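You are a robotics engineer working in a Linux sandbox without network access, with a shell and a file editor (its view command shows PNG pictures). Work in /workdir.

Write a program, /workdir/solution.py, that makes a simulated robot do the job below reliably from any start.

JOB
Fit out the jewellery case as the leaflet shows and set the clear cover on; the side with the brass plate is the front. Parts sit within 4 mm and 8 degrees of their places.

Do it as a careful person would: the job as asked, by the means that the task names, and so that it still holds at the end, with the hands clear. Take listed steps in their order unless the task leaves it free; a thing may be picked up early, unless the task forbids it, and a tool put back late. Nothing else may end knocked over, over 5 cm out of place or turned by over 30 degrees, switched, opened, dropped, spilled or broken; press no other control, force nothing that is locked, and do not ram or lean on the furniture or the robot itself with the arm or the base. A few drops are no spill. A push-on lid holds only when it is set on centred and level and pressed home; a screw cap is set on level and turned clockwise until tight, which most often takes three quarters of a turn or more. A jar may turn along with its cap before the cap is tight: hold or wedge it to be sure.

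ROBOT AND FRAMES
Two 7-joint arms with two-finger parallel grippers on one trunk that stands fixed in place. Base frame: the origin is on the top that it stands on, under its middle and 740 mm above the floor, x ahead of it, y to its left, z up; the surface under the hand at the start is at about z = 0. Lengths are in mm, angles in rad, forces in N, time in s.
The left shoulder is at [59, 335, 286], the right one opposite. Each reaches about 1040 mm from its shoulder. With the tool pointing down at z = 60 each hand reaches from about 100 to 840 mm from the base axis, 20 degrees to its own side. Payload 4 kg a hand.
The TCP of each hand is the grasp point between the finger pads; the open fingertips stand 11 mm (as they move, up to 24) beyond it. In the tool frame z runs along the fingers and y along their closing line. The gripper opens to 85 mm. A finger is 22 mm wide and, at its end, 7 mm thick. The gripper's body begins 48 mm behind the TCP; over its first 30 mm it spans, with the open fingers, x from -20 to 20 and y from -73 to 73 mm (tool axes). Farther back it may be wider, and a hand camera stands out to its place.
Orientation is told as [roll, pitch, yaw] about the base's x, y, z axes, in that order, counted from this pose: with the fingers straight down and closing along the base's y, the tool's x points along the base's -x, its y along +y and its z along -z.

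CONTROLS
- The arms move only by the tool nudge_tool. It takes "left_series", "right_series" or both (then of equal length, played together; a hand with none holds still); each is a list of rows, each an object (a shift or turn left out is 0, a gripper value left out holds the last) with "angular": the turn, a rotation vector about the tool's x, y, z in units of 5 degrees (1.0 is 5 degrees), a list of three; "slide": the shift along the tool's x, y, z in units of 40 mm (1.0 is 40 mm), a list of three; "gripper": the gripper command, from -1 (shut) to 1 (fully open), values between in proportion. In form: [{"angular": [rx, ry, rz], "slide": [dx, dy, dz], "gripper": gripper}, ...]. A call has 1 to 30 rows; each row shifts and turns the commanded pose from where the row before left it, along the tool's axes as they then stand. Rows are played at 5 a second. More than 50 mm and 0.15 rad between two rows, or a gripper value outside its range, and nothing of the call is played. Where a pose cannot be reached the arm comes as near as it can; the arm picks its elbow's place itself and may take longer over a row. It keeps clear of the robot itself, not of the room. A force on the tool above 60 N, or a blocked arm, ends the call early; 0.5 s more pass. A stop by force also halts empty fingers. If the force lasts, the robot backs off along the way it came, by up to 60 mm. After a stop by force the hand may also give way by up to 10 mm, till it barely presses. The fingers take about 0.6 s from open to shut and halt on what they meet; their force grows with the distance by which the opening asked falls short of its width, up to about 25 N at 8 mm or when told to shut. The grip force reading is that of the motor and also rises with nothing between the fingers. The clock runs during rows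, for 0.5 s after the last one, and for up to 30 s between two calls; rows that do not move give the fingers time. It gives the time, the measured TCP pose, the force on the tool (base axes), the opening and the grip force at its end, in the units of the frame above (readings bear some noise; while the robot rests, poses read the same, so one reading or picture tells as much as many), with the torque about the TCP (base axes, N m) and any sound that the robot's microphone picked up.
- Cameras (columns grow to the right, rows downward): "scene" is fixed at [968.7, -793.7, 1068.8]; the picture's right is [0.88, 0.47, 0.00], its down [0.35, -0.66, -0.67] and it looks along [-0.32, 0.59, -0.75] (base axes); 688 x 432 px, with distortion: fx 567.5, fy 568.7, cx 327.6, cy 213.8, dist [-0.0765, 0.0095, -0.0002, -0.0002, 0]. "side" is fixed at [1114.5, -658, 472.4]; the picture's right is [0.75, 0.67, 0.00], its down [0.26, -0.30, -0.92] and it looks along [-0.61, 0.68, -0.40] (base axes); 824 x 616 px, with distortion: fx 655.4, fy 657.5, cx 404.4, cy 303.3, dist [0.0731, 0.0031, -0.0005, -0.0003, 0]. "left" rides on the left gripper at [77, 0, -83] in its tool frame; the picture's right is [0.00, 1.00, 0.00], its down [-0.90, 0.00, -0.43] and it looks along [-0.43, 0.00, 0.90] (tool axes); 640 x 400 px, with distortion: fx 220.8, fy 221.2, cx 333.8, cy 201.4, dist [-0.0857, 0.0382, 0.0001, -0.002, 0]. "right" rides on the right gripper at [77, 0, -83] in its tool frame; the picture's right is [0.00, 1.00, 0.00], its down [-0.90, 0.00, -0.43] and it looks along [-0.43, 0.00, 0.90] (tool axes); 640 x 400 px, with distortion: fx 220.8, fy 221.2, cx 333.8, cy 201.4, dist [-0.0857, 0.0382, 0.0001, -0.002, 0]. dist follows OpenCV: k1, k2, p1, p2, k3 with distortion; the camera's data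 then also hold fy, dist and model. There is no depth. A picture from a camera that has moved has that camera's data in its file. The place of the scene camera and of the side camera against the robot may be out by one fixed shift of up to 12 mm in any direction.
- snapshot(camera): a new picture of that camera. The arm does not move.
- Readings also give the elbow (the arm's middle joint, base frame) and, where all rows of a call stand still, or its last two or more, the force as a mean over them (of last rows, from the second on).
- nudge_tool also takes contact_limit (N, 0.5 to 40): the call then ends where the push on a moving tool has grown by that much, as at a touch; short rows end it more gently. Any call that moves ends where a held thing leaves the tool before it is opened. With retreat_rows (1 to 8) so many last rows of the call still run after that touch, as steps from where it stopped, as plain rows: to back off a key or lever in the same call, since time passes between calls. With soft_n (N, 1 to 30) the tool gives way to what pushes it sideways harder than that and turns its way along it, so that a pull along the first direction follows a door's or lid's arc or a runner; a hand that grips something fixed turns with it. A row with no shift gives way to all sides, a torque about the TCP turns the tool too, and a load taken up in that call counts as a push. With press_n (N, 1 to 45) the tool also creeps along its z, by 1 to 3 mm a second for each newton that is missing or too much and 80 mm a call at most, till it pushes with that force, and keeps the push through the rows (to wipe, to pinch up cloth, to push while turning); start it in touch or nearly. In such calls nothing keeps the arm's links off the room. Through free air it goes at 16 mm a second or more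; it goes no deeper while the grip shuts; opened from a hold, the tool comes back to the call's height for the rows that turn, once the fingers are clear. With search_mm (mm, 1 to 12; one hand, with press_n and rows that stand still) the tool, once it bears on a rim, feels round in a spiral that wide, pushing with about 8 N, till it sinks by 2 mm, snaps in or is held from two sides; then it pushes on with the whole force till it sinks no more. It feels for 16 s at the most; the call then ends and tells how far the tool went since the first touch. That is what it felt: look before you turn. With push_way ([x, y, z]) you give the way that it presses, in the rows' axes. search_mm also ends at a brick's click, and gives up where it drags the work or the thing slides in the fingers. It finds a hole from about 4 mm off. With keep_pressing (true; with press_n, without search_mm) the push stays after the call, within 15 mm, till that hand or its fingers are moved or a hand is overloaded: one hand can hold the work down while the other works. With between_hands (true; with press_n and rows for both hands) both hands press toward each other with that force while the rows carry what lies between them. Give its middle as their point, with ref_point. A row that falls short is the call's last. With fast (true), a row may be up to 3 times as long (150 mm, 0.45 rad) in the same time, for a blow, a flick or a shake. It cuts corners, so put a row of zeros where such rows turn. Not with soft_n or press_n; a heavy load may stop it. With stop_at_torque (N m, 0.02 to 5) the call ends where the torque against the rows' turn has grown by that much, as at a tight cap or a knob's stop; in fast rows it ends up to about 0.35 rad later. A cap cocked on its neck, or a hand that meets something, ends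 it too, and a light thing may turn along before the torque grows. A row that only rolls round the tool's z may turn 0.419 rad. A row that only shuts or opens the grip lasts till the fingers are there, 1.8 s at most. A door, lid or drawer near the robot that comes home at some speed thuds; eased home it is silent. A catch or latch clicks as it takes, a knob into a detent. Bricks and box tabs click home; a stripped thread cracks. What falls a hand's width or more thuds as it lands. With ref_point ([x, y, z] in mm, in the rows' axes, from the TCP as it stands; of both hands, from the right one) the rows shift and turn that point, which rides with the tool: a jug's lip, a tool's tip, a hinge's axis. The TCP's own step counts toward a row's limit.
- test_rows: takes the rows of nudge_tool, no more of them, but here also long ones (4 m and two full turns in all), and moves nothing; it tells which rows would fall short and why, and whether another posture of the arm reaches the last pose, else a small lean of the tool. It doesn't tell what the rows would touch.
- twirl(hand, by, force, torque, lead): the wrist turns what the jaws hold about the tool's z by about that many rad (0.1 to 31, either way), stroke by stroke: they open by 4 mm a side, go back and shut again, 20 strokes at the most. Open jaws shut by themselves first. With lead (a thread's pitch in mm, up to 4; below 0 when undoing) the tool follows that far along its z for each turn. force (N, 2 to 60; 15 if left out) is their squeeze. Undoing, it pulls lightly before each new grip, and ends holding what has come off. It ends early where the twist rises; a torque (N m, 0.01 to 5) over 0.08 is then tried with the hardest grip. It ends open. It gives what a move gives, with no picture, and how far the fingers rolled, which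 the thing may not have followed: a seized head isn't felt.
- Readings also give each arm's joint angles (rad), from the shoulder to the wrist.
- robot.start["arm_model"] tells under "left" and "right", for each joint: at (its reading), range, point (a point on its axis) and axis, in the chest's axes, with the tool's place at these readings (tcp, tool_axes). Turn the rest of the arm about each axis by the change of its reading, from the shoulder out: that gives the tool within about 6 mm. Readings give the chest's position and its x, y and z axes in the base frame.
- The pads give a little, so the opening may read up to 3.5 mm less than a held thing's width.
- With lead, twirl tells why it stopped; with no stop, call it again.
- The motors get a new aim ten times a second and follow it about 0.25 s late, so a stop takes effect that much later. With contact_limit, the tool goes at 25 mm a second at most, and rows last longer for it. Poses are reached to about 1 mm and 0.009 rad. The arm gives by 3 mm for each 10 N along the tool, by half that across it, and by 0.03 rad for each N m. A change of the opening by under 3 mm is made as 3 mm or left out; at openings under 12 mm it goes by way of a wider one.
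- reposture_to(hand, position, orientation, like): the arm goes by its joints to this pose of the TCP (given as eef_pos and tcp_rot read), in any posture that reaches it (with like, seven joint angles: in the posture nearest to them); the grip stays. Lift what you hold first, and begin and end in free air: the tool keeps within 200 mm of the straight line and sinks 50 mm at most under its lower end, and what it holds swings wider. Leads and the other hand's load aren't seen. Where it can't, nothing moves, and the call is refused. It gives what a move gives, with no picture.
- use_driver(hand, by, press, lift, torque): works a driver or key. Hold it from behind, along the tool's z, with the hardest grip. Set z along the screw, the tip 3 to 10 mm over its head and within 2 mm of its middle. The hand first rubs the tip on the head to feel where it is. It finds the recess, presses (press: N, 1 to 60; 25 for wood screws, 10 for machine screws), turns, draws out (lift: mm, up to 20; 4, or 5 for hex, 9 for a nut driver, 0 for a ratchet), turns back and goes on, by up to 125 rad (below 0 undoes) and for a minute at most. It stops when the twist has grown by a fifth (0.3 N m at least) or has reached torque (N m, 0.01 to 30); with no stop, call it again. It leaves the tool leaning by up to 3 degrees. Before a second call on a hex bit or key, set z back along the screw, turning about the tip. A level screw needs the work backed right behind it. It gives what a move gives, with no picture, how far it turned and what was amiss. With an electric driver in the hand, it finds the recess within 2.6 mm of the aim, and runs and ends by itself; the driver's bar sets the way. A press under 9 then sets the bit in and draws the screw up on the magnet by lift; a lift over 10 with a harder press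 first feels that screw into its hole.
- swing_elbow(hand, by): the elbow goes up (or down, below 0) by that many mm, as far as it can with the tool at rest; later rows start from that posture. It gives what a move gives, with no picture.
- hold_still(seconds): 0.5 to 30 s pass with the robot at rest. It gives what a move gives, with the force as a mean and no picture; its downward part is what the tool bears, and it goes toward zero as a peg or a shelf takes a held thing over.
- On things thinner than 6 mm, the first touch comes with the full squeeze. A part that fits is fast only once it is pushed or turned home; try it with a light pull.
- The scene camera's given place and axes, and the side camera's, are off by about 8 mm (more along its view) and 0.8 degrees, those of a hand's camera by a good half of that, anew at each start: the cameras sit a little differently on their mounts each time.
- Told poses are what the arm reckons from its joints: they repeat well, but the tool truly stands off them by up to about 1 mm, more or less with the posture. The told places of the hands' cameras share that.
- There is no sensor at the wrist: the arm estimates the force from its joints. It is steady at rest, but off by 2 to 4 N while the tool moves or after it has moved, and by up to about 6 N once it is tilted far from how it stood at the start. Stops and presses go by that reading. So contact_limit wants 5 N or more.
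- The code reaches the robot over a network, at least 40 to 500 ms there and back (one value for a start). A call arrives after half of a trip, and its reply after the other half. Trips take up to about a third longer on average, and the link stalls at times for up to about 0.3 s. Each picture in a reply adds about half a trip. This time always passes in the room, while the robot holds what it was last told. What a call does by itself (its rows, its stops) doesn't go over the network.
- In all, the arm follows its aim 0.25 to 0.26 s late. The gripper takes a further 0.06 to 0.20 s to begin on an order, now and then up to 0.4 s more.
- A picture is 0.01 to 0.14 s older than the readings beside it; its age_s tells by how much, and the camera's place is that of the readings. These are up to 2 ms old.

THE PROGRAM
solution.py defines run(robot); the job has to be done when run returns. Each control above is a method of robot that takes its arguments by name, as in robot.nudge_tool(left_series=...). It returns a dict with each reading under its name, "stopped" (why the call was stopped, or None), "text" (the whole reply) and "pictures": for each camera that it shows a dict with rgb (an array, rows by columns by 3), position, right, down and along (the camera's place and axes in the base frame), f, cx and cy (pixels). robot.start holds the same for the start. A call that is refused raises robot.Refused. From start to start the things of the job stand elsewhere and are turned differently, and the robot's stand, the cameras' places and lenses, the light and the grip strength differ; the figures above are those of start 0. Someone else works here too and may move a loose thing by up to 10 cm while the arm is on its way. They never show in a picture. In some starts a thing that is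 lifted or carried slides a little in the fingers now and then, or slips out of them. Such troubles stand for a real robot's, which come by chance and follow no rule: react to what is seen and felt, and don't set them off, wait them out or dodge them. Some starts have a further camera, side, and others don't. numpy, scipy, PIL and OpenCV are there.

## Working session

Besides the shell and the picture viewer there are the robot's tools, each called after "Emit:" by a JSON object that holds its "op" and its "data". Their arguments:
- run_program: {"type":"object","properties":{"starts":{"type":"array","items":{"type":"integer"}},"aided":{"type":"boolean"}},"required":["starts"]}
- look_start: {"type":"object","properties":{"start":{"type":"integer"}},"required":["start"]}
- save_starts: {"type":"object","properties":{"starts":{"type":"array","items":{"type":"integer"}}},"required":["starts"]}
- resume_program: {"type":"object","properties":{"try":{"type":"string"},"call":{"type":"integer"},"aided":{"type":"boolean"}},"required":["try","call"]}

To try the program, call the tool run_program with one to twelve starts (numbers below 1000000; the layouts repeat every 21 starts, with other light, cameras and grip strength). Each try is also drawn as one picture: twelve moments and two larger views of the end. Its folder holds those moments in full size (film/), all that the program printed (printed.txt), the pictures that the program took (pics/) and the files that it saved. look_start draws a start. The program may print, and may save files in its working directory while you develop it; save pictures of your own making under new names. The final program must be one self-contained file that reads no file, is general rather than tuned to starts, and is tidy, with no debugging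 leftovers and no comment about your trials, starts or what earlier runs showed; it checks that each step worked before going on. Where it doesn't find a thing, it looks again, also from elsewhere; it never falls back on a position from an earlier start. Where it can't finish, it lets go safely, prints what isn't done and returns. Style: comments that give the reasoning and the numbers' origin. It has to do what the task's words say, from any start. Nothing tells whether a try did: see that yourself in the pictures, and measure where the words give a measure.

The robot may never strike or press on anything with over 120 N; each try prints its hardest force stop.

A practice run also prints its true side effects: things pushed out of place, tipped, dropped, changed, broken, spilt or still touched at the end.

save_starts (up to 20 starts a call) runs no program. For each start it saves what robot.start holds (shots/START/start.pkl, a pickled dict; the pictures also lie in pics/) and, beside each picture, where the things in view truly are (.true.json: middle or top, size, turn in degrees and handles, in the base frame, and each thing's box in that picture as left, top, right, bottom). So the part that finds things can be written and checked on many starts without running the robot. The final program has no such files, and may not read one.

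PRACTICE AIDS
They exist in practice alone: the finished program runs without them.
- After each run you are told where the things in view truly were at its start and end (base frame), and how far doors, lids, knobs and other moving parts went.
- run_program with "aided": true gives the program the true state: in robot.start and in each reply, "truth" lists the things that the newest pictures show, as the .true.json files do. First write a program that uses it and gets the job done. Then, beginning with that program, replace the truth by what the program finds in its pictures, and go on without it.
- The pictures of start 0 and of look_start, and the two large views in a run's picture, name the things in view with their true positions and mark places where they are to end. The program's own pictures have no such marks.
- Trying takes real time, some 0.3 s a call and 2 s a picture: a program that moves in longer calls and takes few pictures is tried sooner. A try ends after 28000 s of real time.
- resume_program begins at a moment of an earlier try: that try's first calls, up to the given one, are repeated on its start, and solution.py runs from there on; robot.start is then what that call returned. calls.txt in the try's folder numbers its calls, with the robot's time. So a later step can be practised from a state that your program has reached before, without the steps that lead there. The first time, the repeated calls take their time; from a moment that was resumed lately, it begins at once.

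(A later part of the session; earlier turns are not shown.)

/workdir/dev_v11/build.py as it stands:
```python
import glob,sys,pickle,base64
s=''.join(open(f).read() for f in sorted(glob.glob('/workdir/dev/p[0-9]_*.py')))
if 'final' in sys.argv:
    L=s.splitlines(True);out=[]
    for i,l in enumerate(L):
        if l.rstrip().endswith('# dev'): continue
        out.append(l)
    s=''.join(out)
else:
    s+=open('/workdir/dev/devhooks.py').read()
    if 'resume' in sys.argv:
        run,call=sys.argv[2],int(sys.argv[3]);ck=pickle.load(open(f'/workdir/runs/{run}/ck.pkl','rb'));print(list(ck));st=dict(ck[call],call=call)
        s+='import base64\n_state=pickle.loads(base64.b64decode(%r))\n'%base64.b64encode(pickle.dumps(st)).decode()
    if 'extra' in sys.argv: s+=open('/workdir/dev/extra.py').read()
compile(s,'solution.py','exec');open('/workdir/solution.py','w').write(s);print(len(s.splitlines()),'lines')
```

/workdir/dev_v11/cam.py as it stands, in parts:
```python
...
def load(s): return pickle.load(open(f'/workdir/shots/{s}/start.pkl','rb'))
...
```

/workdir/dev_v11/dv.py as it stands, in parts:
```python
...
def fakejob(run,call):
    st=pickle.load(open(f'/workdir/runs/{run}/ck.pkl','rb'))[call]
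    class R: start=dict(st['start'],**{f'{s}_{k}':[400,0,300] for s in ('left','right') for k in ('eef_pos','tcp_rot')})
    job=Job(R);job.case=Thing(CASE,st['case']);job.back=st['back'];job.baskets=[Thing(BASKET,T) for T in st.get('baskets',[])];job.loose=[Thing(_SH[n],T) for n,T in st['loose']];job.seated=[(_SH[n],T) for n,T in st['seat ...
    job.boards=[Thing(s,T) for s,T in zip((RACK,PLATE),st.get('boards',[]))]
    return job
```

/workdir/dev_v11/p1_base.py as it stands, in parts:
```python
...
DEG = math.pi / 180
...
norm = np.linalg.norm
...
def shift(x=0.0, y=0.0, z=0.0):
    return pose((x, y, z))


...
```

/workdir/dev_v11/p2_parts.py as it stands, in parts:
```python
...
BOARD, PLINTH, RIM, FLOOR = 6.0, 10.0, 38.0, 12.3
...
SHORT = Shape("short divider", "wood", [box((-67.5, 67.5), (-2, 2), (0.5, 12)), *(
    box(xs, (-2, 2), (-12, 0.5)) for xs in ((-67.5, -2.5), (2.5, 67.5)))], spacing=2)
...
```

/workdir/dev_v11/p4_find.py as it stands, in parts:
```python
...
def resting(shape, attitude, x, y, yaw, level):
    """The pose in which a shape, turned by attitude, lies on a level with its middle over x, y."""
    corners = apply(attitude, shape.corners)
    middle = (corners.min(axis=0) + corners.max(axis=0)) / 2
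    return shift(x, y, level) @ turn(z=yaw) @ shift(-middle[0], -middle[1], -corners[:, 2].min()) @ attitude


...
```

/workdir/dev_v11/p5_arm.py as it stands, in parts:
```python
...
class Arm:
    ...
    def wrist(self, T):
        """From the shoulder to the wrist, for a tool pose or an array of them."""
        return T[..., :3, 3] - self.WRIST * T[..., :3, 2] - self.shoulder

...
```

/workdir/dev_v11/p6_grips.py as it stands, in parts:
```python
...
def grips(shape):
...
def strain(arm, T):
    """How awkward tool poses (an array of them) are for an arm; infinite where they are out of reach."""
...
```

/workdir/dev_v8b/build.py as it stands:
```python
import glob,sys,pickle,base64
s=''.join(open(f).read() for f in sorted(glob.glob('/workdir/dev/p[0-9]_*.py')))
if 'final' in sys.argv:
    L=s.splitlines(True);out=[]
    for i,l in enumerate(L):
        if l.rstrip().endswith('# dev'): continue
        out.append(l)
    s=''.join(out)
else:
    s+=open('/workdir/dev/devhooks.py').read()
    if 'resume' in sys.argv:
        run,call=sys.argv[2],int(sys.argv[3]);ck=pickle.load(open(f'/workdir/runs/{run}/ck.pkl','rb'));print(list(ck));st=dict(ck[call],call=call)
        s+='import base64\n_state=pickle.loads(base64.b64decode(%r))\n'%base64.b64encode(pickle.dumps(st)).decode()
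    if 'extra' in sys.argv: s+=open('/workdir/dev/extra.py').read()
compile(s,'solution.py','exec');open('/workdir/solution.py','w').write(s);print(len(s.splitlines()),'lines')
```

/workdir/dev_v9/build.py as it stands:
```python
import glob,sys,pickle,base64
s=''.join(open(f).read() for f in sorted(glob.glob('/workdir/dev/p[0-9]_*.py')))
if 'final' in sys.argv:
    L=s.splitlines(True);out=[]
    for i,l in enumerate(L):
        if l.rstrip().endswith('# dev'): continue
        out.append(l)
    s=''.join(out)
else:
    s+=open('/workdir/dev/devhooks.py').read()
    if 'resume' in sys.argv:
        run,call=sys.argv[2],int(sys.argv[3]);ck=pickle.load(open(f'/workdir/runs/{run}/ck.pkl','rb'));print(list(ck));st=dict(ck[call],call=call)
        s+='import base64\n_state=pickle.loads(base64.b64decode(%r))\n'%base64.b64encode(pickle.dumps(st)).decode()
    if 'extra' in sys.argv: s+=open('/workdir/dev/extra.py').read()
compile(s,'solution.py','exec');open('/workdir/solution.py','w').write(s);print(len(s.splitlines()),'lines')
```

Emit:
{"op": "run_program", "data": {"starts": [212,213,214,215,216,217,218,219,220,221,222,223]}}

```text
start 212: the program ran to its end; ended at 787 s after 544 calls; force stops 0; side effects: none; picture: runs/034_start212/film.png
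truly, at the start (base frame, mm): jewellery case middle [530.0, 7.0, 19.0], turned -179.0 degrees; long divider middle [344.0, 251.0, 18.0], turned 89.0 degrees; short divider middle [492.0, 163.0, 18.0], turned 179.0 degrees; short divider middle [493.0, 213.0, 18.0], turned 179.0 degrees; short divider middle [494.0, 263.0, 18.0], turned 179.0 degrees; ring roll middle [515.0, -391.0, 25.0], turned -163.0 degrees; ring roll middle [607.0, -348.0, 23.0], turned -160.0 degrees; ring roll middle [560.0, -254.0, 25.0], turned 90.0 degrees; ring roll middle [541.0, -170.0, 25.0], turned -119.0 degrees; watch pillow middle [533.0, 319.0, 25.0], turned 38.0 degrees; watch pillow middle [451.0, 334.0, 25.0], turned 89.0 degrees; ring cone middle [495.0, -285.0, 30.0], turned 180.0 degrees; case cover middle [382.0, -285.0, 47.0], turned 90.0 degrees; divider rack middle [449.0, 249.0, 8.0], turned 89.0 degrees; cover board middle [450.0, -285.0, 3.0], turned 90.0 degrees; blue jeans middle [269.0, 514.0, 40.0], its own corners (two of the hem, then the upper outer ends) [[400.0, 538.0, 45.0], [294.0, 614.0, 29.0], [190.0, 614.0, 6.0], [243.0, 516.0, 10.0]], the middle of its top edge [185.0, 529.0, 5.0], 22% lying open
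truly, at the end (base frame, mm): jewellery case middle [538.0, 7.0, 19.0], turned -178.0 degrees; long divider middle [538.0, 7.0, 24.0], turned 2.0 degrees; short divider middle [487.0, 5.0, 24.0], turned 92.0 degrees; short divider middle [538.0, 7.0, 24.0], turned 92.0 degrees; short divider middle [589.0, 8.0, 24.0], turned 92.0 degrees; ring roll middle [459.0, 53.0, 31.0], turned 1.0 degrees; ring roll middle [460.0, 22.0, 31.0], turned 1.0 degrees; ring roll middle [562.0, 57.0, 31.0], turned -178.0 degrees; ring roll middle [562.0, 26.0, 31.0], turned 2.0 degrees; watch pillow middle [614.0, -23.0, 31.0], turned 2.0 degrees; watch pillow middle [515.0, -26.0, 31.0], turned 2.0 degrees; ring cone middle [613.0, 42.0, 36.0], turned -178.0 degrees; case cover middle [539.0, 7.0, 53.0], turned -178.0 degrees; purple t-shirt middle [275.0, -544.0, 40.0], its own corners (two of the hem, then the upper outer ends) [[279.0, -464.0, 6.0], [298.0, -539.0, 5.0], [177.0, -560.0, 5.0], [348.0, -484.0, 7.0]], the middle of its top edge [223.0, -634.0, 5.0], 17% lying open; blue jeans middle [269.0, 514.0, 40.0], its own corners (two of the hem, then the upper outer ends) [[400.0, 538.0, 45.0], [294.0, 614.0, 29.0], [190.0, 614.0, 6.0], [243.0, 516.0, 10.0]], the middle of its top edge [185.0, 529.0, 5.0], 22% lying open; orders basket middle [265.0, 515.0, 43.0], turned 180.0 degrees
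The case is fitted out and covered.

start 213: the program ran to its end; ended at 854 s after 587 calls; force stops 0; side effects: none; picture: runs/034_start213/film.png
truly, at the start (base frame, mm): jewellery case middle [544.0, 178.0, 19.0], turned -84.0 degrees; long divider middle [445.0, 465.0, 18.0], turned 90.0 degrees; short divider middle [595.0, 380.0, 18.0], turned 180.0 degrees; short divider middle [595.0, 430.0, 18.0], turned 180.0 degrees; short divider middle [595.0, 480.0, 18.0], turned 180.0 degrees; ring roll middle [605.0, -183.0, 25.0], turned -82.0 degrees; ring roll middle [734.0, -128.0, 15.0], turned 72.0 degrees; ring roll middle [681.0, -48.0, 25.0], turned -97.0 degrees; ring roll middle [678.0, 24.0, 25.0], turned -75.0 degrees; watch pillow middle [630.0, 533.0, 25.0], turned -56.0 degrees; watch pillow middle [550.0, 550.0, 25.0], turned 90.0 degrees; ring cone middle [595.0, -85.0, 30.0], turned 180.0 degrees; case cover middle [482.0, -85.0, 47.0], turned 90.0 degrees; cover board middle [550.0, -85.0, 3.0], turned 90.0 degrees; divider rack middle [550.0, 465.0, 8.0], turned 90.0 degrees; case leaflet middle [284.0, 238.0, 133.0], turned 91.0 degrees
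truly, at the end (base frame, mm): jewellery case middle [543.0, 181.0, 19.0], turned -83.0 degrees; long divider middle [543.0, 181.0, 24.0], turned -83.0 degrees; short divider middle [543.0, 181.0, 24.0], turned -173.0 degrees; short divider middle [537.0, 231.0, 24.0], turned -173.0 degrees; short divider middle [549.0, 130.0, 24.0], turned -174.0 degrees; ring roll middle [490.0, 200.0, 31.0], turned -83.0 degrees; ring roll middle [534.0, 103.0, 31.0], turned 97.0 degrees; ring roll middle [502.0, 100.0, 31.0], turned -83.0 degrees; ring roll middle [522.0, 204.0, 31.0], turned -83.0 degrees; watch pillow middle [567.0, 259.0, 31.0], turned -83.0 degrees; watch pillow middle [580.0, 159.0, 31.0], turned 97.0 degrees; ring cone middle [502.0, 253.0, 36.0], turned -83.0 degrees; case cover middle [544.0, 180.0, 53.0], turned 96.0 degrees; blue jeans middle [369.0, 714.0, 40.0], its own corners (two of the hem, then the upper outer ends) [[500.0, 738.0, 45.0], [394.0, 814.0, 29.0], [290.0, 814.0, 6.0], [343.0, 716.0, 10.0]], the middle of its top edge [285.0, 729.0, 5.0], 22% lying open; purple t-shirt middle [375.0, -344.0, 40.0], its own corners (two of the hem, then the upper outer ends) [[379.0, -264.0, 6.0], [398.0, -339.0, 5.0], [277.0, -360.0, 5.0], [448.0, -284.0, 7.0]], the middle of its top edge [323.0, -434.0, 5.0], 17% lying open; orders basket middle [365.0, 715.0, 43.0], turned 180.0 degrees
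truly, parts that move: pink card box right back ear turns from 90 (shut) to 0 (open) degrees: 0 at the start, 0 to 0 on the way, 0 at the end; pink card box right lid wing turns from 90 (shut) to 0 (open) degrees: 0 at the start, 0 to 0 on the way, 0 at the end; pink card box right side turns from 90 (shut) to 0 (open) degrees: 0 at the start, 0 to 0 on the way, 0 at the end; pink card box right front ear turns from 90 (shut) to 0 (open) degrees: -0 at the start, -0 to -0 on the way, -0 at the end
The case is fitted out and covered.

start 214: the program ran to its end; ended at 1558 s after 879 calls; force stops 0; side effects: none; picture: runs/034_start214/film.png
truly, at the start (base frame, mm): jewellery case middle [474.0, -10.0, 19.0], turned -87.0 degrees; long divider middle [345.0, 265.0, 18.0], turned 90.0 degrees; short divider middle [495.0, 180.0, 18.0], turned 180.0 degrees; short divider middle [495.0, 230.0, 18.0], turned 180.0 degrees; short divider middle [495.0, 280.0, 18.0], turned 180.0 degrees; ring roll middle [589.0, -401.0, 25.0], turned 63.0 degrees; ring roll middle [606.0, -317.0, 24.0], turned 131.0 degrees; ring roll middle [560.0, -254.0, 25.0], turned 90.0 degrees; ring roll middle [586.0, -181.0, 25.0], turned -32.0 degrees; watch pillow middle [552.0, 331.0, 25.0], turned 138.0 degrees; watch pillow middle [450.0, 350.0, 25.0], turned 90.0 degrees; ring cone middle [495.0, -285.0, 30.0], turned -180.0 degrees; case cover middle [382.0, -285.0, 47.0], turned 90.0 degrees; cover board middle [450.0, -285.0, 3.0], turned 90.0 degrees; divider rack middle [450.0, 265.0, 8.0], turned 90.0 degrees; case leaflet middle [169.0, 0.0, 133.0], turned 89.0 degrees
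truly, at the end (base frame, mm): jewellery case middle [473.0, -5.0, 19.0], turned -87.0 degrees; long divider middle [473.0, -5.0, 24.0], turned 93.0 degrees; short divider middle [470.0, 46.0, 24.0], turned -177.0 degrees; short divider middle [476.0, -56.0, 24.0], turned -177.0 degrees; short divider middle [473.0, -5.0, 24.0], turned -177.0 degrees; ring roll middle [422.0, 17.0, 31.0], turned 93.0 degrees; ring roll middle [428.0, -84.0, 31.0], turned 93.0 degrees; ring roll middle [453.0, 20.0, 31.0], turned -86.0 degrees; ring roll middle [460.0, -83.0, 31.0], turned 93.0 degrees; watch pillow middle [507.0, -30.0, 31.0], turned 94.0 degrees; watch pillow middle [504.0, 72.0, 31.0], turned 93.0 degrees; ring cone middle [436.0, 69.0, 36.0], turned -88.0 degrees; case cover middle [474.0, -6.0, 53.0], turned 93.0 degrees; purple t-shirt middle [275.0, -544.0, 40.0], its own corners (two of the hem, then the upper outer ends) [[279.0, -464.0, 6.0], [298.0, -539.0, 5.0], [177.0, -560.0, 5.0], [348.0, -483.0, 7.0]], the middle of its top edge [223.0, -634.0, 5.0], 17% lying open; blue jeans middle [269.0, 515.0, 40.0], its own corners (two of the hem, then the upper outer ends) [[400.0, 538.0, 45.0], [294.0, 614.0, 29.0], [190.0, 614.0, 6.0], [243.0, 516.0, 10.0]], the middle of its top edge [185.0, 529.0, 5.0], 22% lying open; returns basket middle [265.0, -535.0, 43.0], turned 180.0 degrees
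the right arm was stopped in row 8 (right hand): the held thing left the tool
the right arm was stopped in row 4 (right hand): the held thing left the tool
the left arm was stopped in row 1 (left hand): the held thing left the tool
the right arm was stopped in row 10 (right hand): the held thing left the tool
The case is fitted out and covered.

start 215: the program ran to its end; ended at 850 s after 612 calls; force stops 0; side effects: none; picture: runs/034_start215/film.png
truly, at the start (base frame, mm): jewellery case middle [556.0, 192.0, 19.0], turned 96.0 degrees; long divider middle [445.0, 465.0, 18.0], turned 90.0 degrees; short divider middle [595.0, 380.0, 18.0], turned 180.0 degrees; short divider middle [595.0, 430.0, 18.0], turned 180.0 degrees; short divider middle [595.0, 480.0, 18.0], turned 180.0 degrees; ring roll middle [634.0, -195.0, 25.0], turned 126.0 degrees; ring roll middle [708.0, -200.0, 23.0], turned 37.0 degrees; ring roll middle [668.0, -31.0, 25.0], turned -175.0 degrees; ring roll middle [596.0, -22.0, 25.0], turned 4.0 degrees; watch pillow middle [677.0, 553.0, 25.0], turned -46.0 degrees; watch pillow middle [529.0, 554.0, 25.0], turned -43.0 degrees; ring cone middle [595.0, -85.0, 30.0], turned 180.0 degrees; case cover middle [482.0, -85.0, 47.0], turned 90.0 degrees; divider rack middle [550.0, 465.0, 8.0], turned 90.0 degrees; case leaflet middle [280.0, 228.0, 133.0], turned 91.0 degrees; blue jeans middle [369.0, 714.0, 40.0], its own corners (two of the hem, then the upper outer ends) [[500.0, 738.0, 45.0], [394.0, 814.0, 29.0], [290.0, 814.0, 6.0], [343.0, 716.0, 10.0]], the middle of its top edge [285.0, 729.0, 5.0], 22% lying open
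truly, at the end (base frame, mm): jewellery case middle [556.0, 191.0, 19.0], turned 95.0 degrees; long divider middle [556.0, 191.0, 24.0], turned -84.0 degrees; short divider middle [556.0, 191.0, 24.0], turned -175.0 degrees; short divider middle [561.0, 140.0, 24.0], turned -175.0 degrees; short divider middle [551.0, 242.0, 24.0], turned -175.0 degrees; ring roll middle [576.0, 168.0, 31.0], turned 96.0 degrees; ring roll middle [567.0, 269.0, 31.0], turned 96.0 degrees; ring roll middle [608.0, 169.0, 31.0], turned -84.0 degrees; ring roll middle [597.0, 272.0, 31.0], turned 95.0 degrees; watch pillow middle [531.0, 112.0, 31.0], turned -84.0 degrees; watch pillow middle [521.0, 214.0, 31.0], turned -85.0 degrees; ring cone middle [597.0, 117.0, 36.0], turned -85.0 degrees; case cover middle [556.0, 190.0, 53.0], turned 95.0 degrees; blue jeans middle [369.0, 714.0, 40.0], its own corners (two of the hem, then the upper outer ends) [[500.0, 738.0, 45.0], [394.0, 814.0, 29.0], [290.0, 814.0, 6.0], [343.0, 716.0, 10.0]], the middle of its top edge [285.0, 729.0, 5.0], 22% lying open; purple t-shirt middle [375.0, -344.0, 40.0], its own corners (two of the hem, then the upper outer ends) [[379.0, -264.0, 6.0], [398.0, -339.0, 5.0], [277.0, -360.0, 5.0], [448.0, -284.0, 7.0]], the middle of its top edge [323.0, -434.0, 5.0], 17% lying open; orders basket middle [365.0, 715.0, 43.0], turned 180.0 degrees
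the left arm was stopped in row 2 (left hand): the held thing left the tool
The case is fitted out and covered.

start 216: the program ran to its end; ended at 835 s after 624 calls; force stops 0; side effects: none; picture: runs/034_start216/film.png
truly, at the start (base frame, mm): jewellery case middle [510.0, -65.0, 19.0], turned 87.0 degrees; long divider middle [395.0, 215.0, 18.0], turned 90.0 degrees; short divider middle [545.0, 130.0, 18.0], turned 180.0 degrees; short divider middle [545.0, 180.0, 18.0], turned 180.0 degrees; short divider middle [545.0, 230.0, 18.0], turned 180.0 degrees; ring roll middle [562.0, -427.0, 25.0], turned 88.0 degrees; ring roll middle [610.0, -366.0, 25.0], turned 180.0 degrees; ring roll middle [646.0, -197.0, 22.0], turned -94.0 degrees; ring roll middle [539.0, -229.0, 25.0], turned 89.0 degrees; watch pillow middle [660.0, 350.0, 22.0], turned 83.0 degrees; watch pillow middle [575.0, 297.0, 25.0], turned -114.0 degrees; ring cone middle [545.0, -335.0, 30.0], turned 180.0 degrees; case cover middle [432.0, -335.0, 47.0], turned 90.0 degrees; cover board middle [500.0, -335.0, 3.0], turned 90.0 degrees; divider rack middle [500.0, 215.0, 8.0], turned 90.0 degrees; case leaflet middle [220.0, -39.0, 133.0], turned 89.0 degrees
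truly, at the end (base frame, mm): jewellery case middle [511.0, -64.0, 19.0], turned 87.0 degrees; long divider middle [510.0, -64.0, 24.0], turned 87.0 degrees; short divider middle [513.0, -13.0, 24.0], turned 177.0 degrees; short divider middle [511.0, -64.0, 24.0], turned 177.0 degrees; short divider middle [508.0, -115.0, 24.0], turned 177.0 degrees; ring roll middle [559.0, -91.0, 31.0], turned 87.0 degrees; ring roll middle [564.0, 11.0, 31.0], turned -93.0 degrees; ring roll middle [532.0, 12.0, 31.0], turned -93.0 degrees; ring roll middle [527.0, -90.0, 31.0], turned -93.0 degrees; watch pillow middle [478.0, -37.0, 31.0], turned 89.0 degrees; watch pillow middle [474.0, -138.0, 31.0], turned -92.0 degrees; ring cone middle [541.0, -142.0, 36.0], turned -93.0 degrees; case cover middle [512.0, -64.0, 53.0], turned 87.0 degrees; purple t-shirt middle [325.0, -594.0, 40.0], its own corners (two of the hem, then the upper outer ends) [[329.0, -514.0, 6.0], [348.0, -589.0, 5.0], [226.0, -610.0, 5.0], [398.0, -534.0, 7.0]], the middle of its top edge [273.0, -684.0, 5.0], 17% lying open; blue jeans middle [319.0, 464.0, 40.0], its own corners (two of the hem, then the upper outer ends) [[450.0, 488.0, 45.0], [344.0, 564.0, 29.0], [240.0, 564.0, 6.0], [293.0, 466.0, 10.0]], the middle of its top edge [235.0, 479.0, 5.0], 22% lying open; returns basket middle [315.0, -585.0, 43.0], turned 180.0 degrees
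truly, parts that move: pink card box right back ear turns from 90 (shut) to 0 (open) degrees: 0 at the start, 0 to 0 on the way, 0 at the end; pink card box right lid wing turns from 90 (shut) to 0 (open) degrees: 0 at the start, 0 to 0 on the way, 0 at the end; pink card box right front ear turns from 90 (shut) to 0 (open) degrees: -0 at the start, -0 to -0 on the way, -0 at the end; pink card box right side turns from 90 (shut) to 0 (open) degrees: 0 at the start, 0 to 0 on the way, 0 at the end
the right arm was stopped in row 2 (right hand): the held thing left the tool
The case is fitted out and covered.

start 217: the program ran to its end; ended at 825 s after 584 calls; force stops 0; side effects: none; picture: runs/034_start217/film.png
truly, at the start (base frame, mm): jewellery case middle [583.0, 185.0, 19.0], turned -89.0 degrees; long divider middle [445.0, 465.0, 18.0], turned 90.0 degrees; short divider middle [595.0, 380.0, 18.0], turned 180.0 degrees; short divider middle [595.0, 430.0, 18.0], turned 180.0 degrees; short divider middle [595.0, 480.0, 18.0], turned 180.0 degrees; ring roll middle [606.0, -180.0, 25.0], turned 6.0 degrees; ring roll middle [743.0, -189.0, 15.0], turned -99.0 degrees; ring roll middle [593.0, 8.0, 25.0], turned 87.0 degrees; ring roll middle [675.0, -35.0, 25.0], turned 106.0 degrees; watch pillow middle [683.0, 562.0, 25.0], turned 100.0 degrees; watch pillow middle [550.0, 550.0, 25.0], turned 90.0 degrees; ring cone middle [595.0, -85.0, 30.0], turned 180.0 degrees; case cover middle [482.0, -85.0, 47.0], turned 90.0 degrees; divider rack middle [550.0, 465.0, 8.0], turned 90.0 degrees; case leaflet middle [286.0, 221.0, 133.0], turned 90.0 degrees; cover board middle [550.0, -85.0, 3.0], turned 90.0 degrees
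truly, at the end (base frame, mm): jewellery case middle [583.0, 192.0, 19.0], turned -89.0 degrees; long divider middle [583.0, 192.0, 24.0], turned -89.0 degrees; short divider middle [583.0, 192.0, 24.0], turned -179.0 degrees; short divider middle [582.0, 242.0, 24.0], turned -179.0 degrees; short divider middle [585.0, 140.0, 24.0], turned -179.0 degrees; ring roll middle [535.0, 115.0, 31.0], turned -89.0 degrees; ring roll middle [567.0, 115.0, 31.0], turned -88.0 degrees; ring roll middle [533.0, 216.0, 31.0], turned 91.0 degrees; ring roll middle [565.0, 217.0, 31.0], turned 91.0 degrees; watch pillow middle [616.0, 165.0, 31.0], turned 91.0 degrees; watch pillow middle [615.0, 268.0, 31.0], turned 91.0 degrees; ring cone middle [549.0, 266.0, 36.0], turned -89.0 degrees; case cover middle [584.0, 191.0, 53.0], turned 91.0 degrees; blue jeans middle [369.0, 714.0, 40.0], its own corners (two of the hem, then the upper outer ends) [[500.0, 738.0, 45.0], [394.0, 814.0, 29.0], [290.0, 814.0, 6.0], [343.0, 716.0, 10.0]], the middle of its top edge [285.0, 729.0, 5.0], 22% lying open; purple t-shirt middle [375.0, -344.0, 40.0], its own corners (two of the hem, then the upper outer ends) [[379.0, -264.0, 6.0], [398.0, -339.0, 5.0], [277.0, -360.0, 5.0], [448.0, -284.0, 7.0]], the middle of its top edge [323.0, -434.0, 5.0], 17% lying open; orders basket middle [365.0, 715.0, 43.0], turned 180.0 degrees
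The case is fitted out and covered.

start 218: the program ran to its end; ended at 944 s after 577 calls; force stops 0; side effects: none; picture: runs/034_start218/film.png
truly, at the start (base frame, mm): jewellery case middle [529.0, -6.0, 19.0], turned 99.0 degrees; long divider middle [445.0, 265.0, 18.0], turned 90.0 degrees; short divider middle [595.0, 180.0, 18.0], turned -180.0 degrees; short divider middle [595.0, 230.0, 18.0], turned -180.0 degrees; short divider middle [595.0, 280.0, 18.0], turned -180.0 degrees; ring roll middle [623.0, -379.0, 25.0], turned 61.0 degrees; ring roll middle [683.0, -324.0, 25.0], turned 106.0 degrees; ring roll middle [658.0, -244.0, 25.0], turned 90.0 degrees; ring roll middle [657.0, -182.0, 25.0], turned -180.0 degrees; watch pillow middle [707.0, 337.0, 24.0], turned -70.0 degrees; watch pillow middle [561.0, 367.0, 25.0], turned 105.0 degrees; ring cone middle [593.0, -276.0, 30.0], turned -180.0 degrees; case cover middle [480.0, -276.0, 47.0], turned 90.0 degrees; case leaflet middle [283.0, 24.0, 133.0], turned 89.0 degrees; divider rack middle [550.0, 265.0, 8.0], turned 90.0 degrees; cover board middle [548.0, -276.0, 3.0], turned 90.0 degrees
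truly, at the end (base frame, mm): jewellery case middle [530.0, -12.0, 19.0], turned 99.0 degrees; long divider middle [530.0, -12.0, 24.0], turned -81.0 degrees; short divider middle [521.0, 38.0, 24.0], turned -171.0 degrees; short divider middle [538.0, -62.0, 24.0], turned -171.0 degrees; short divider middle [530.0, -13.0, 24.0], turned -170.0 degrees; ring roll middle [551.0, -34.0, 31.0], turned 99.0 degrees; ring roll middle [566.0, 72.0, 31.0], turned 99.0 degrees; ring roll middle [582.0, -29.0, 31.0], turned 100.0 degrees; ring roll middle [534.0, 66.0, 31.0], turned 99.0 degrees; watch pillow middle [492.0, 6.0, 31.0], turned -80.0 degrees; watch pillow middle [509.0, -94.0, 31.0], turned 99.0 degrees; ring cone middle [575.0, -82.0, 36.0], turned -81.0 degrees; case cover middle [530.0, -14.0, 53.0], turned 99.0 degrees; purple t-shirt middle [375.0, -544.0, 40.0], its own corners (two of the hem, then the upper outer ends) [[379.0, -464.0, 6.0], [398.0, -539.0, 5.0], [277.0, -560.0, 5.0], [448.0, -483.0, 7.0]], the middle of its top edge [323.0, -634.0, 5.0], 17% lying open; blue jeans middle [369.0, 515.0, 40.0], its own corners (two of the hem, then the upper outer ends) [[500.0, 538.0, 45.0], [394.0, 614.0, 29.0], [290.0, 614.0, 6.0], [343.0, 516.0, 10.0]], the middle of its top edge [285.0, 529.0, 5.0], 22% lying open; orders basket middle [365.0, 515.0, 43.0], turned -180.0 degrees
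The case is fitted out and covered.

start 219: the program ran to its end; ended at 711 s after 530 calls; force stops 0; side effects: none; picture: runs/034_start219/film.png
truly, at the start (base frame, mm): jewellery case middle [560.0, 208.0, 19.0], turned 178.0 degrees; long divider middle [445.0, 465.0, 18.0], turned 90.0 degrees; short divider middle [595.0, 380.0, 18.0], turned 180.0 degrees; short divider middle [595.0, 430.0, 18.0], turned 180.0 degrees; short divider middle [595.0, 480.0, 18.0], turned 180.0 degrees; ring roll middle [652.0, -183.0, 25.0], turned -163.0 degrees; ring roll middle [660.0, -116.0, 25.0], turned 180.0 degrees; ring roll middle [695.0, 18.0, 25.0], turned -178.0 degrees; ring roll middle [603.0, 26.0, 25.0], turned -36.0 degrees; watch pillow middle [642.0, 570.0, 25.0], turned 142.0 degrees; watch pillow middle [520.0, 547.0, 25.0], turned -107.0 degrees; ring cone middle [595.0, -85.0, 30.0], turned 180.0 degrees; case cover middle [482.0, -85.0, 47.0], turned 90.0 degrees; case leaflet middle [273.0, 216.0, 133.0], turned 93.0 degrees; divider rack middle [550.0, 465.0, 8.0], turned 90.0 degrees; cover board middle [550.0, -85.0, 3.0], turned 90.0 degrees
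truly, at the end (base frame, mm): jewellery case middle [569.0, 208.0, 19.0], turned 179.0 degrees; long divider middle [569.0, 208.0, 24.0], turned -1.0 degrees; short divider middle [569.0, 207.0, 24.0], turned 89.0 degrees; short divider middle [620.0, 206.0, 24.0], turned 89.0 degrees; short divider middle [518.0, 209.0, 24.0], turned 89.0 degrees; ring roll middle [493.0, 259.0, 31.0], turned -1.0 degrees; ring roll middle [493.0, 228.0, 31.0], turned 179.0 degrees; ring roll middle [595.0, 225.0, 31.0], turned 179.0 degrees; ring roll middle [596.0, 257.0, 31.0], turned 179.0 degrees; watch pillow middle [542.0, 175.0, 31.0], turned -1.0 degrees; watch pillow middle [646.0, 172.0, 31.0], turned 179.0 degrees; ring cone middle [646.0, 239.0, 36.0], turned 179.0 degrees; case cover middle [570.0, 208.0, 53.0], turned 179.0 degrees; blue jeans middle [369.0, 714.0, 40.0], its own corners (two of the hem, then the upper outer ends) [[500.0, 738.0, 45.0], [394.0, 814.0, 29.0], [290.0, 814.0, 6.0], [343.0, 716.0, 10.0]], the middle of its top edge [285.0, 729.0, 5.0], 22% lying open; orders basket middle [365.0, 715.0, 43.0], turned 180.0 degrees; purple t-shirt middle [375.0, -344.0, 40.0], its own corners (two of the hem, then the upper outer ends) [[379.0, -264.0, 6.0], [398.0, -339.0, 5.0], [277.0, -360.0, 5.0], [448.0, -284.0, 7.0]], the middle of its top edge [323.0, -434.0, 5.0], 17% lying open
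truly, parts that move: pink card box right side turns from 90 (shut) to 0 (open) degrees: 0 at the start, 0 to 0 on the way, 0 at the end
The case is fitted out and covered.

start 220: the program ran to its end; ended at 653 s after 526 calls; force stops 0; side effects: none; picture: runs/034_start220/film.png
truly, at the start (base frame, mm): jewellery case middle [606.0, 155.0, 19.0], turned 173.0 degrees; long divider middle [445.0, 465.0, 18.0], turned 90.0 degrees; short divider middle [595.0, 380.0, 18.0], turned 180.0 degrees; short divider middle [595.0, 430.0, 18.0], turned 180.0 degrees; short divider middle [595.0, 480.0, 18.0], turned 180.0 degrees; ring roll middle [660.0, -178.0, 25.0], turned 90.0 degrees; ring roll middle [660.0, -116.0, 25.0], turned 180.0 degrees; ring roll middle [660.0, -54.0, 25.0], turned 90.0 degrees; ring roll middle [660.0, 8.0, 25.0], turned 180.0 degrees; watch pillow middle [707.0, 587.0, 24.0], turned 129.0 degrees; watch pillow middle [550.0, 550.0, 25.0], turned 90.0 degrees; ring cone middle [595.0, -85.0, 30.0], turned 180.0 degrees; case cover middle [482.0, -85.0, 47.0], turned 90.0 degrees; divider rack middle [550.0, 465.0, 8.0], turned 90.0 degrees; cover board middle [550.0, -85.0, 3.0], turned 90.0 degrees; case leaflet middle [269.0, 258.0, 133.0], turned 86.0 degrees
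truly, at the end (base frame, mm): jewellery case middle [613.0, 154.0, 19.0], turned 173.0 degrees; long divider middle [614.0, 153.0, 24.0], turned -7.0 degrees; short divider middle [563.0, 159.0, 24.0], turned 83.0 degrees; short divider middle [614.0, 153.0, 24.0], turned 83.0 degrees; short divider middle [664.0, 147.0, 24.0], turned 83.0 degrees; ring roll middle [543.0, 212.0, 31.0], turned 173.0 degrees; ring roll middle [540.0, 180.0, 31.0], turned 173.0 degrees; ring roll middle [641.0, 167.0, 31.0], turned -7.0 degrees; ring roll middle [644.0, 200.0, 31.0], turned 173.0 degrees; watch pillow middle [586.0, 124.0, 31.0], turned -7.0 degrees; watch pillow middle [686.0, 110.0, 31.0], turned -7.0 degrees; ring cone middle [693.0, 177.0, 36.0], turned 173.0 degrees; case cover middle [614.0, 154.0, 53.0], turned 173.0 degrees; blue jeans middle [369.0, 714.0, 40.0], its own corners (two of the hem, then the upper outer ends) [[500.0, 738.0, 45.0], [394.0, 814.0, 29.0], [290.0, 814.0, 6.0], [343.0, 716.0, 10.0]], the middle of its top edge [285.0, 729.0, 5.0], 22% lying open; purple t-shirt middle [375.0, -344.0, 40.0], its own corners (two of the hem, then the upper outer ends) [[379.0, -264.0, 6.0], [398.0, -339.0, 5.0], [277.0, -360.0, 5.0], [448.0, -284.0, 7.0]], the middle of its top edge [323.0, -434.0, 5.0], 17% lying open; orders basket middle [365.0, 715.0, 43.0], turned 180.0 degrees
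The case is fitted out and covered.

start 221: the program ran to its end; ended at 834 s after 487 calls; force stops 0; side effects: case cross2 is still touched; picture: runs/034_start221/film.png
truly, at the start (base frame, mm): jewellery case middle [525.0, -9.0, 19.0], turned 90.0 degrees; long divider middle [345.0, 265.0, 18.0], turned 90.0 degrees; short divider middle [495.0, 180.0, 18.0], turned 180.0 degrees; short divider middle [495.0, 230.0, 18.0], turned 180.0 degrees; short divider middle [495.0, 280.0, 18.0], turned 180.0 degrees; ring roll middle [603.0, -420.0, 21.0], turned 93.0 degrees; ring roll middle [533.0, -367.0, 25.0], turned 44.0 degrees; ring roll middle [568.0, -243.0, 25.0], turned 91.0 degrees; ring roll middle [511.0, -182.0, 25.0], turned -30.0 degrees; watch pillow middle [510.0, 356.0, 25.0], turned -24.0 degrees; watch pillow middle [404.0, 341.0, 25.0], turned -76.0 degrees; ring cone middle [503.0, -274.0, 30.0], turned -179.0 degrees; case cover middle [390.0, -276.0, 47.0], turned 91.0 degrees; divider rack middle [450.0, 265.0, 8.0], turned 90.0 degrees; cover board middle [458.0, -275.0, 3.0], turned 91.0 degrees; case leaflet middle [168.0, -12.0, 133.0], turned 93.0 degrees
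truly, at the end (base frame, mm): jewellery case middle [527.0, -8.0, 19.0], turned 90.0 degrees; long divider middle [526.0, -8.0, 24.0], turned 90.0 degrees; short divider middle [526.0, 43.0, 24.0], turned -180.0 degrees; short divider middle [526.0, -8.0, 24.0], turned -180.0 degrees; short divider middle [464.0, 247.0, 37.0], turned -179.0 degrees; ring roll middle [603.0, -420.0, 21.0], turned 93.0 degrees; ring roll middle [533.0, -367.0, 25.0], turned 44.0 degrees; ring roll middle [568.0, -243.0, 25.0], turned 91.0 degrees; ring roll middle [511.0, -182.0, 25.0], turned -30.0 degrees; watch pillow middle [510.0, 355.0, 25.0], turned -24.0 degrees; watch pillow middle [404.0, 340.0, 25.0], turned -76.0 degrees; ring cone middle [503.0, -274.0, 30.0], turned -179.0 degrees; case cover middle [390.0, -276.0, 47.0], turned 91.0 degrees; divider rack middle [449.0, 264.0, 8.0], turned 90.0 degrees; blue jeans middle [269.0, 514.0, 40.0], its own corners (two of the hem, then the upper outer ends) [[400.0, 538.0, 45.0], [294.0, 614.0, 29.0], [190.0, 614.0, 6.0], [243.0, 516.0, 10.0]], the middle of its top edge [185.0, 529.0, 5.0], 22% lying open; orders basket middle [265.0, 515.0, 43.0], turned 180.0 degrees
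the brass plate is not to be seen
the brass plate is not to be seen
the left arm was stopped in row 2 (left hand): the held thing left the tool
the short divider did not go in
the right arm fell short of its goal
the right arm fell short of its goal
the right arm fell short of its goal
the right arm fell short of its goal
the right arm fell short of its goal
the right arm fell short of its goal
the right arm fell short of its goal
the right arm fell short of its goal
the right arm fell short of its goal
the right arm fell short of its goal
Not in place: short divider, ring roll, ring roll, ring roll, ring roll, ring cone, watch pillow, watch pillow, cover.

start 222: the program ran to its end; ended at 869 s after 647 calls; force stops 0; side effects: none; picture: runs/034_start222/film.png
truly, at the start (base frame, mm): jewellery case middle [533.0, 205.0, 19.0], turned 13.0 degrees; long divider middle [443.0, 457.0, 18.0], turned 90.0 degrees; short divider middle [593.0, 371.0, 18.0], turned 180.0 degrees; short divider middle [593.0, 421.0, 18.0], turned 180.0 degrees; short divider middle [593.0, 471.0, 18.0], turned 180.0 degrees; ring roll middle [660.0, -178.0, 25.0], turned 90.0 degrees; ring roll middle [660.0, -116.0, 25.0], turned 180.0 degrees; ring roll middle [599.0, 15.0, 25.0], turned 132.0 degrees; ring roll middle [742.0, 13.0, 15.0], turned -90.0 degrees; watch pillow middle [693.0, 549.0, 25.0], turned -156.0 degrees; watch pillow middle [561.0, 553.0, 25.0], turned -124.0 degrees; ring cone middle [595.0, -85.0, 30.0], turned 180.0 degrees; case cover middle [482.0, -85.0, 47.0], turned 90.0 degrees; divider rack middle [548.0, 456.0, 8.0], turned 90.0 degrees; case leaflet middle [272.0, 217.0, 133.0], turned 91.0 degrees; purple t-shirt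 middle [375.0, -344.0, 40.0], its own corners (two of the hem, then the upper outer ends) [[379.0, -264.0, 6.0], [398.0, -339.0, 5.0], [277.0, -360.0, 5.0], [448.0, -283.0, 7.0]], the middle of its top edge [323.0, -434.0, 5.0], 17% lying open
truly, at the end (base frame, mm): jewellery case middle [529.0, 205.0, 19.0], turned 14.0 degrees; long divider middle [529.0, 205.0, 24.0], turned 14.0 degrees; short divider middle [529.0, 205.0, 24.0], turned 104.0 degrees; short divider middle [479.0, 192.0, 24.0], turned 104.0 degrees; short divider middle [578.0, 217.0, 24.0], turned 104.0 degrees; ring roll middle [508.0, 182.0, 31.0], turned -166.0 degrees; ring roll middle [614.0, 175.0, 31.0], turned -166.0 degrees; ring roll middle [516.0, 151.0, 31.0], turned 13.0 degrees; ring roll middle [608.0, 205.0, 31.0], turned -167.0 degrees; watch pillow middle [545.0, 243.0, 31.0], turned -166.0 degrees; watch pillow middle [447.0, 220.0, 31.0], turned -166.0 degrees; ring cone middle [463.0, 154.0, 36.0], turned -166.0 degrees; case cover middle [529.0, 206.0, 53.0], turned -166.0 degrees; blue jeans middle [369.0, 715.0, 40.0], its own corners (two of the hem, then the upper outer ends) [[500.0, 738.0, 45.0], [394.0, 814.0, 29.0], [290.0, 814.0, 6.0], [343.0, 716.0, 10.0]], the middle of its top edge [285.0, 729.0, 5.0], 22% lying open; purple t-shirt middle [375.0, -344.0, 40.0], its own corners (two of the hem, then the upper outer ends) [[379.0, -264.0, 6.0], [398.0, -339.0, 5.0], [277.0, -360.0, 5.0], [448.0, -283.0, 7.0]], the middle of its top edge [323.0, -434.0, 5.0], 17% lying open; orders basket middle [365.0, 715.0, 43.0], turned -180.0 degrees
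the fingers did not close on the ring roll
The case is fitted out and covered.

start 223: the program ran to its end; ended at 852 s after 628 calls; force stops 0; side effects: none; picture: runs/034_start223/film.png
truly, at the start (base frame, mm): jewellery case middle [543.0, 197.0, 19.0], turned 87.0 degrees; long divider middle [445.0, 465.0, 18.0], turned 90.0 degrees; short divider middle [595.0, 380.0, 18.0], turned -180.0 degrees; short divider middle [595.0, 430.0, 18.0], turned -180.0 degrees; short divider middle [595.0, 480.0, 18.0], turned -180.0 degrees; ring roll middle [698.0, -126.0, 25.0], turned 108.0 degrees; ring roll middle [607.0, -204.0, 25.0], turned 109.0 degrees; ring roll middle [660.0, -54.0, 25.0], turned 90.0 degrees; ring roll middle [620.0, 18.0, 25.0], turned 50.0 degrees; watch pillow middle [655.0, 569.0, 25.0], turned -79.0 degrees; watch pillow middle [571.0, 533.0, 25.0], turned 47.0 degrees; ring cone middle [601.0, -130.0, 30.0], turned 11.0 degrees; case cover middle [482.0, -85.0, 47.0], turned 90.0 degrees; divider rack middle [550.0, 465.0, 8.0], turned 90.0 degrees; cover board middle [550.0, -85.0, 3.0], turned 90.0 degrees; blue jeans middle [369.0, 715.0, 40.0], its own corners (two of the hem, then the upper outer ends) [[500.0, 738.0, 45.0], [394.0, 814.0, 29.0], [290.0, 814.0, 6.0], [343.0, 716.0, 10.0]], the middle of its top edge [285.0, 729.0, 5.0], 22% lying open
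truly, at the end (base frame, mm): jewellery case middle [542.0, 189.0, 19.0], turned 88.0 degrees; long divider middle [542.0, 189.0, 24.0], turned -92.0 degrees; short divider middle [540.0, 139.0, 24.0], turned 178.0 degrees; short divider middle [542.0, 189.0, 24.0], turned 178.0 degrees; short divider middle [544.0, 240.0, 24.0], turned 178.0 degrees; ring roll middle [563.0, 265.0, 31.0], turned 88.0 degrees; ring roll middle [595.0, 264.0, 31.0], turned 87.0 degrees; ring roll middle [559.0, 163.0, 31.0], turned 88.0 degrees; ring roll middle [590.0, 162.0, 31.0], turned 87.0 degrees; watch pillow middle [510.0, 216.0, 31.0], turned -92.0 degrees; watch pillow middle [506.0, 114.0, 31.0], turned 88.0 degrees; ring cone middle [573.0, 112.0, 36.0], turned 87.0 degrees; case cover middle [542.0, 190.0, 53.0], turned 87.0 degrees; blue jeans middle [369.0, 715.0, 40.0], its own corners (two of the hem, then the upper outer ends) [[500.0, 738.0, 45.0], [394.0, 814.0, 29.0], [290.0, 814.0, 6.0], [343.0, 716.0, 10.0]], the middle of its top edge [285.0, 729.0, 5.0], 22% lying open; purple t-shirt middle [375.0, -344.0, 40.0], its own corners (two of the hem, then the upper outer ends) [[379.0, -264.0, 6.0], [398.0, -339.0, 5.0], [277.0, -360.0, 5.0], [448.0, -283.0, 7.0]], the middle of its top edge [323.0, -434.0, 5.0], 17% lying open; orders basket middle [365.0, 715.0, 43.0], turned -180.0 degrees
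the left arm was stopped in row 9 (left hand): the force on the tool changed by as much as was asked
The case is fitted out and covered.
```

View /workdir/runs/034_start221/film.png

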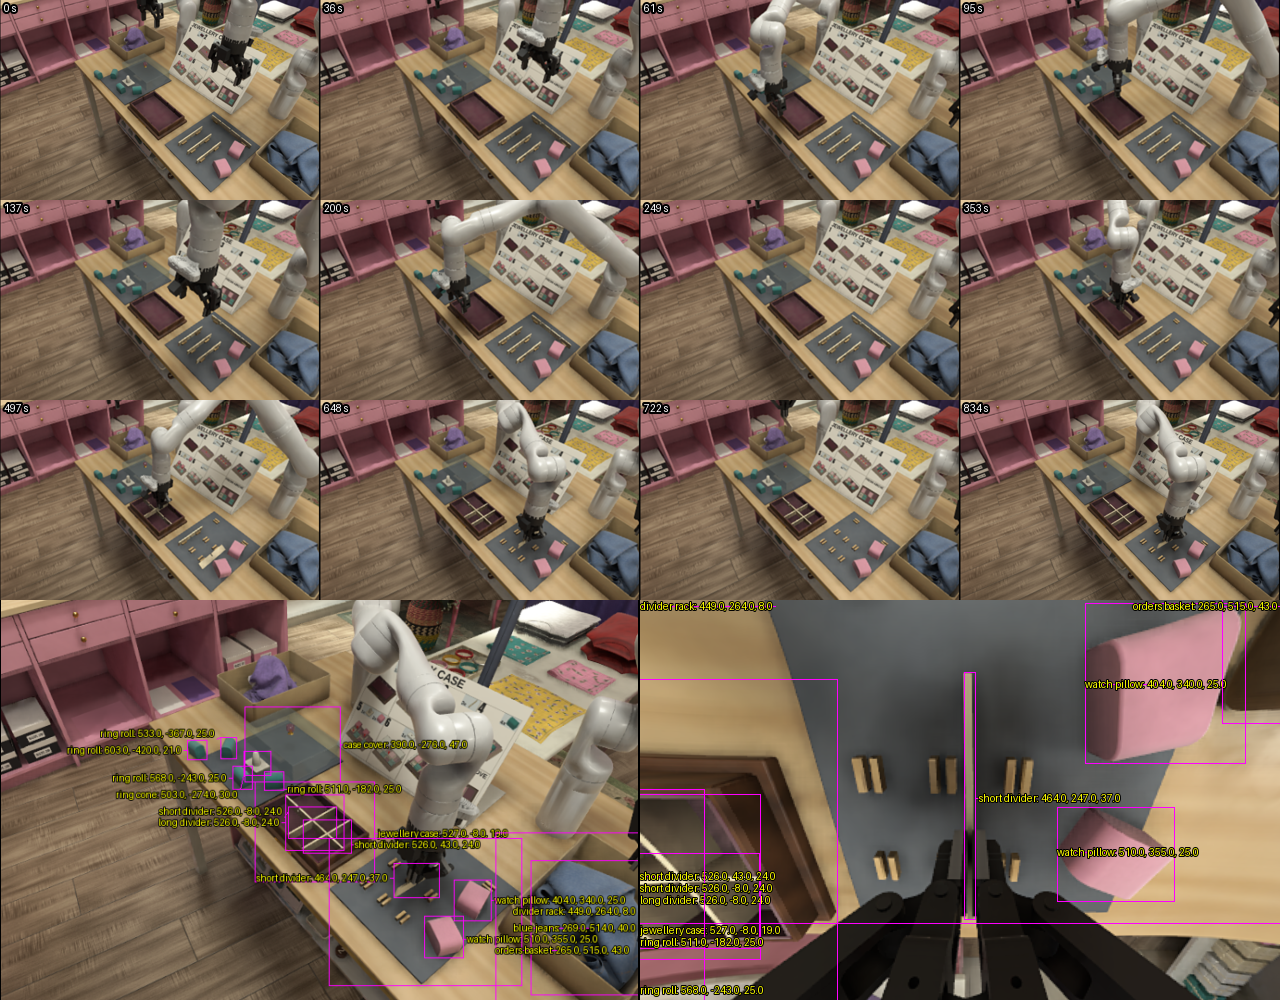

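```bash
cd /workdir; tail -100 runs/034_start221/calls.txt | awk '{printf "%s:%s:%s ",$1,$2,substr($4,1,5)}'; echo; python3 - <<'P'
import glob,json,numpy as np
ps=sorted(glob.glob('runs/034_start221/pics/*.png'),key=lambda p:int(p.split('/')[-1].split('_')[0]))
print([(p.split('/')[-1][:-4],*np.round(json.load(open(p[:-4]+'.json'))['position']).astype(int).tolist()) for p in ps[-22:]])
P
```

```text
388:588.8:nudge 389:591.5:nudge 390:594.1:nudge 391:595.4:nudge 392:596.3:nudge 393:599.0:nudge 394:600.9:nudge 395:602.3:nudge 396:602.5:snaps 397:602.8:snaps 398:605.0:nudge 399:607.3:nudge 400:609.4:nudge 401:611.1:nudge 402:612.6:nudge 403:614.3:nudge 404:614.4:snaps 405:616.2:nudge 406:618.9:nudge 407:621.6:nudge 408:624.2:nudge 409:625.5:nudge 410:628.3:nudge 411:629.4:nudge 412:629.6:snaps 413:630.9:nudge 414:631.1:snaps 415:635.6:nudge 416:637.0:nudge 417:638.1:nudge 418:639.6:nudge 419:642.3:nudge 420:645.0:nudge 421:646.5:nudge 422:647.6:nudge 423:651.5:nudge 424:656.8:repos 425:658.3:nudge 426:661.1:nudge 427:663.9:nudge 428:665.4:nudge 429:668.0:nudge 430:671.9:nudge 431:677.2:repos 432:678.7:nudge 433:681.4:nudge 434:684.1:nudge 435:685.7:nudge 436:688.3:nudge 437:692.2:nudge 438:697.4:repos 439:698.9:nudge 440:701.7:nudge 441:704.6:nudge 442:706.1:nudge 443:708.5:nudge 444:712.6:nudge 445:717.8:repos 446:719.3:nudge 447:722.0:nudge 448:724.9:nudge 449:726.6:nudge 450:729.1:nudge 451:733.0:nudge 452:738.2:repos 453:739.7:nudge 454:742.4:nudge 455:745.1:nudge 456:746.5:nudge 457:749.0:nudge 458:752.9:nudge 459:758.2:repos 460:759.6:nudge 461:762.5:nudge 462:765.2:nudge 463:766.8:nudge 464:769.3:nudge 465:773.2:nudge 466:778.4:repos 467:779.9:nudge 468:782.6:nudge 469:785.6:nudge 470:787.0:nudge 471:789.5:nudge 472:793.4:nudge 473:798.7:repos 474:800.1:nudge 475:803.3:nudge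 476:806.7:nudge 477:808.2:nudge 478:810.6:nudge 479:814.5:nudge 480:820.5:repos 481:822.0:nudge 482:824.7:nudge 483:827.7:nudge 484:829.1:nudge 485:831.6:nudge 486:832.8:nudge 487:833.9:nudge 
[('361_left', 584, -8, 165), ('372_left', 583, -7, 175), ('375_left', 539, 108, 176), ('378_left', 538, -122, 176), ('381_left', 506, 66, 172), ('384_left', 507, 296, 173), ('388_left', 552, 181, 172), ('393_left', 553, 179, 126), ('397_left', 583, 44, 179), ('399_left', 584, 43, 166), ('408_left', 584, 44, 176), ('411_left', 540, 159, 176), ('414_left', 539, -72, 177), ('417_left', 532, 179, 163), ('421_left', 525, 409, 163), ('425_left', 573, 295, 163), ('433_left', 560, 300, 114), ('443_left', 374, 209, 191), ('444_right', 549, 20, 244), ('452_right', 535, 70, 200), ('460_right', 582, -59, 176), ('462_right', 580, -59, 165)]
```

```bash
cd /workdir/dev; cat > t95.py <<'P'
from dv import *
job=fakejob('030_start116',314)
for x,y in ((464,247),(464,200),(520,180)):
  for yaw in (0,180):
    rest=resting(SHORT,np.eye(4),x,y,yaw*DEG,BOARD);T=shift(z=35)@rest@grips(SHORT)[0].T
    print(x,y,yaw,'right: stretch %.0f'%norm(job.right.wrist(T)),strain(job.right,T),'left',strain(job.left,T))
P
python3 t95.py; cd ..; python3 dev/build.py
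```

```text
464 247 0 right: stretch 706 2.270672519797074 left 0.020717834733137694
464 247 180 right: stretch 728 inf left inf
464 200 0 right: stretch 667 1.0623831397903432 left 0.046506524804421294
464 200 180 right: stretch 691 inf left inf
520 180 0 right: stretch 686 1.522855758198071 left 0.04665616717539547
520 180 180 right: stretch 713 inf left inf
1881 lines
```

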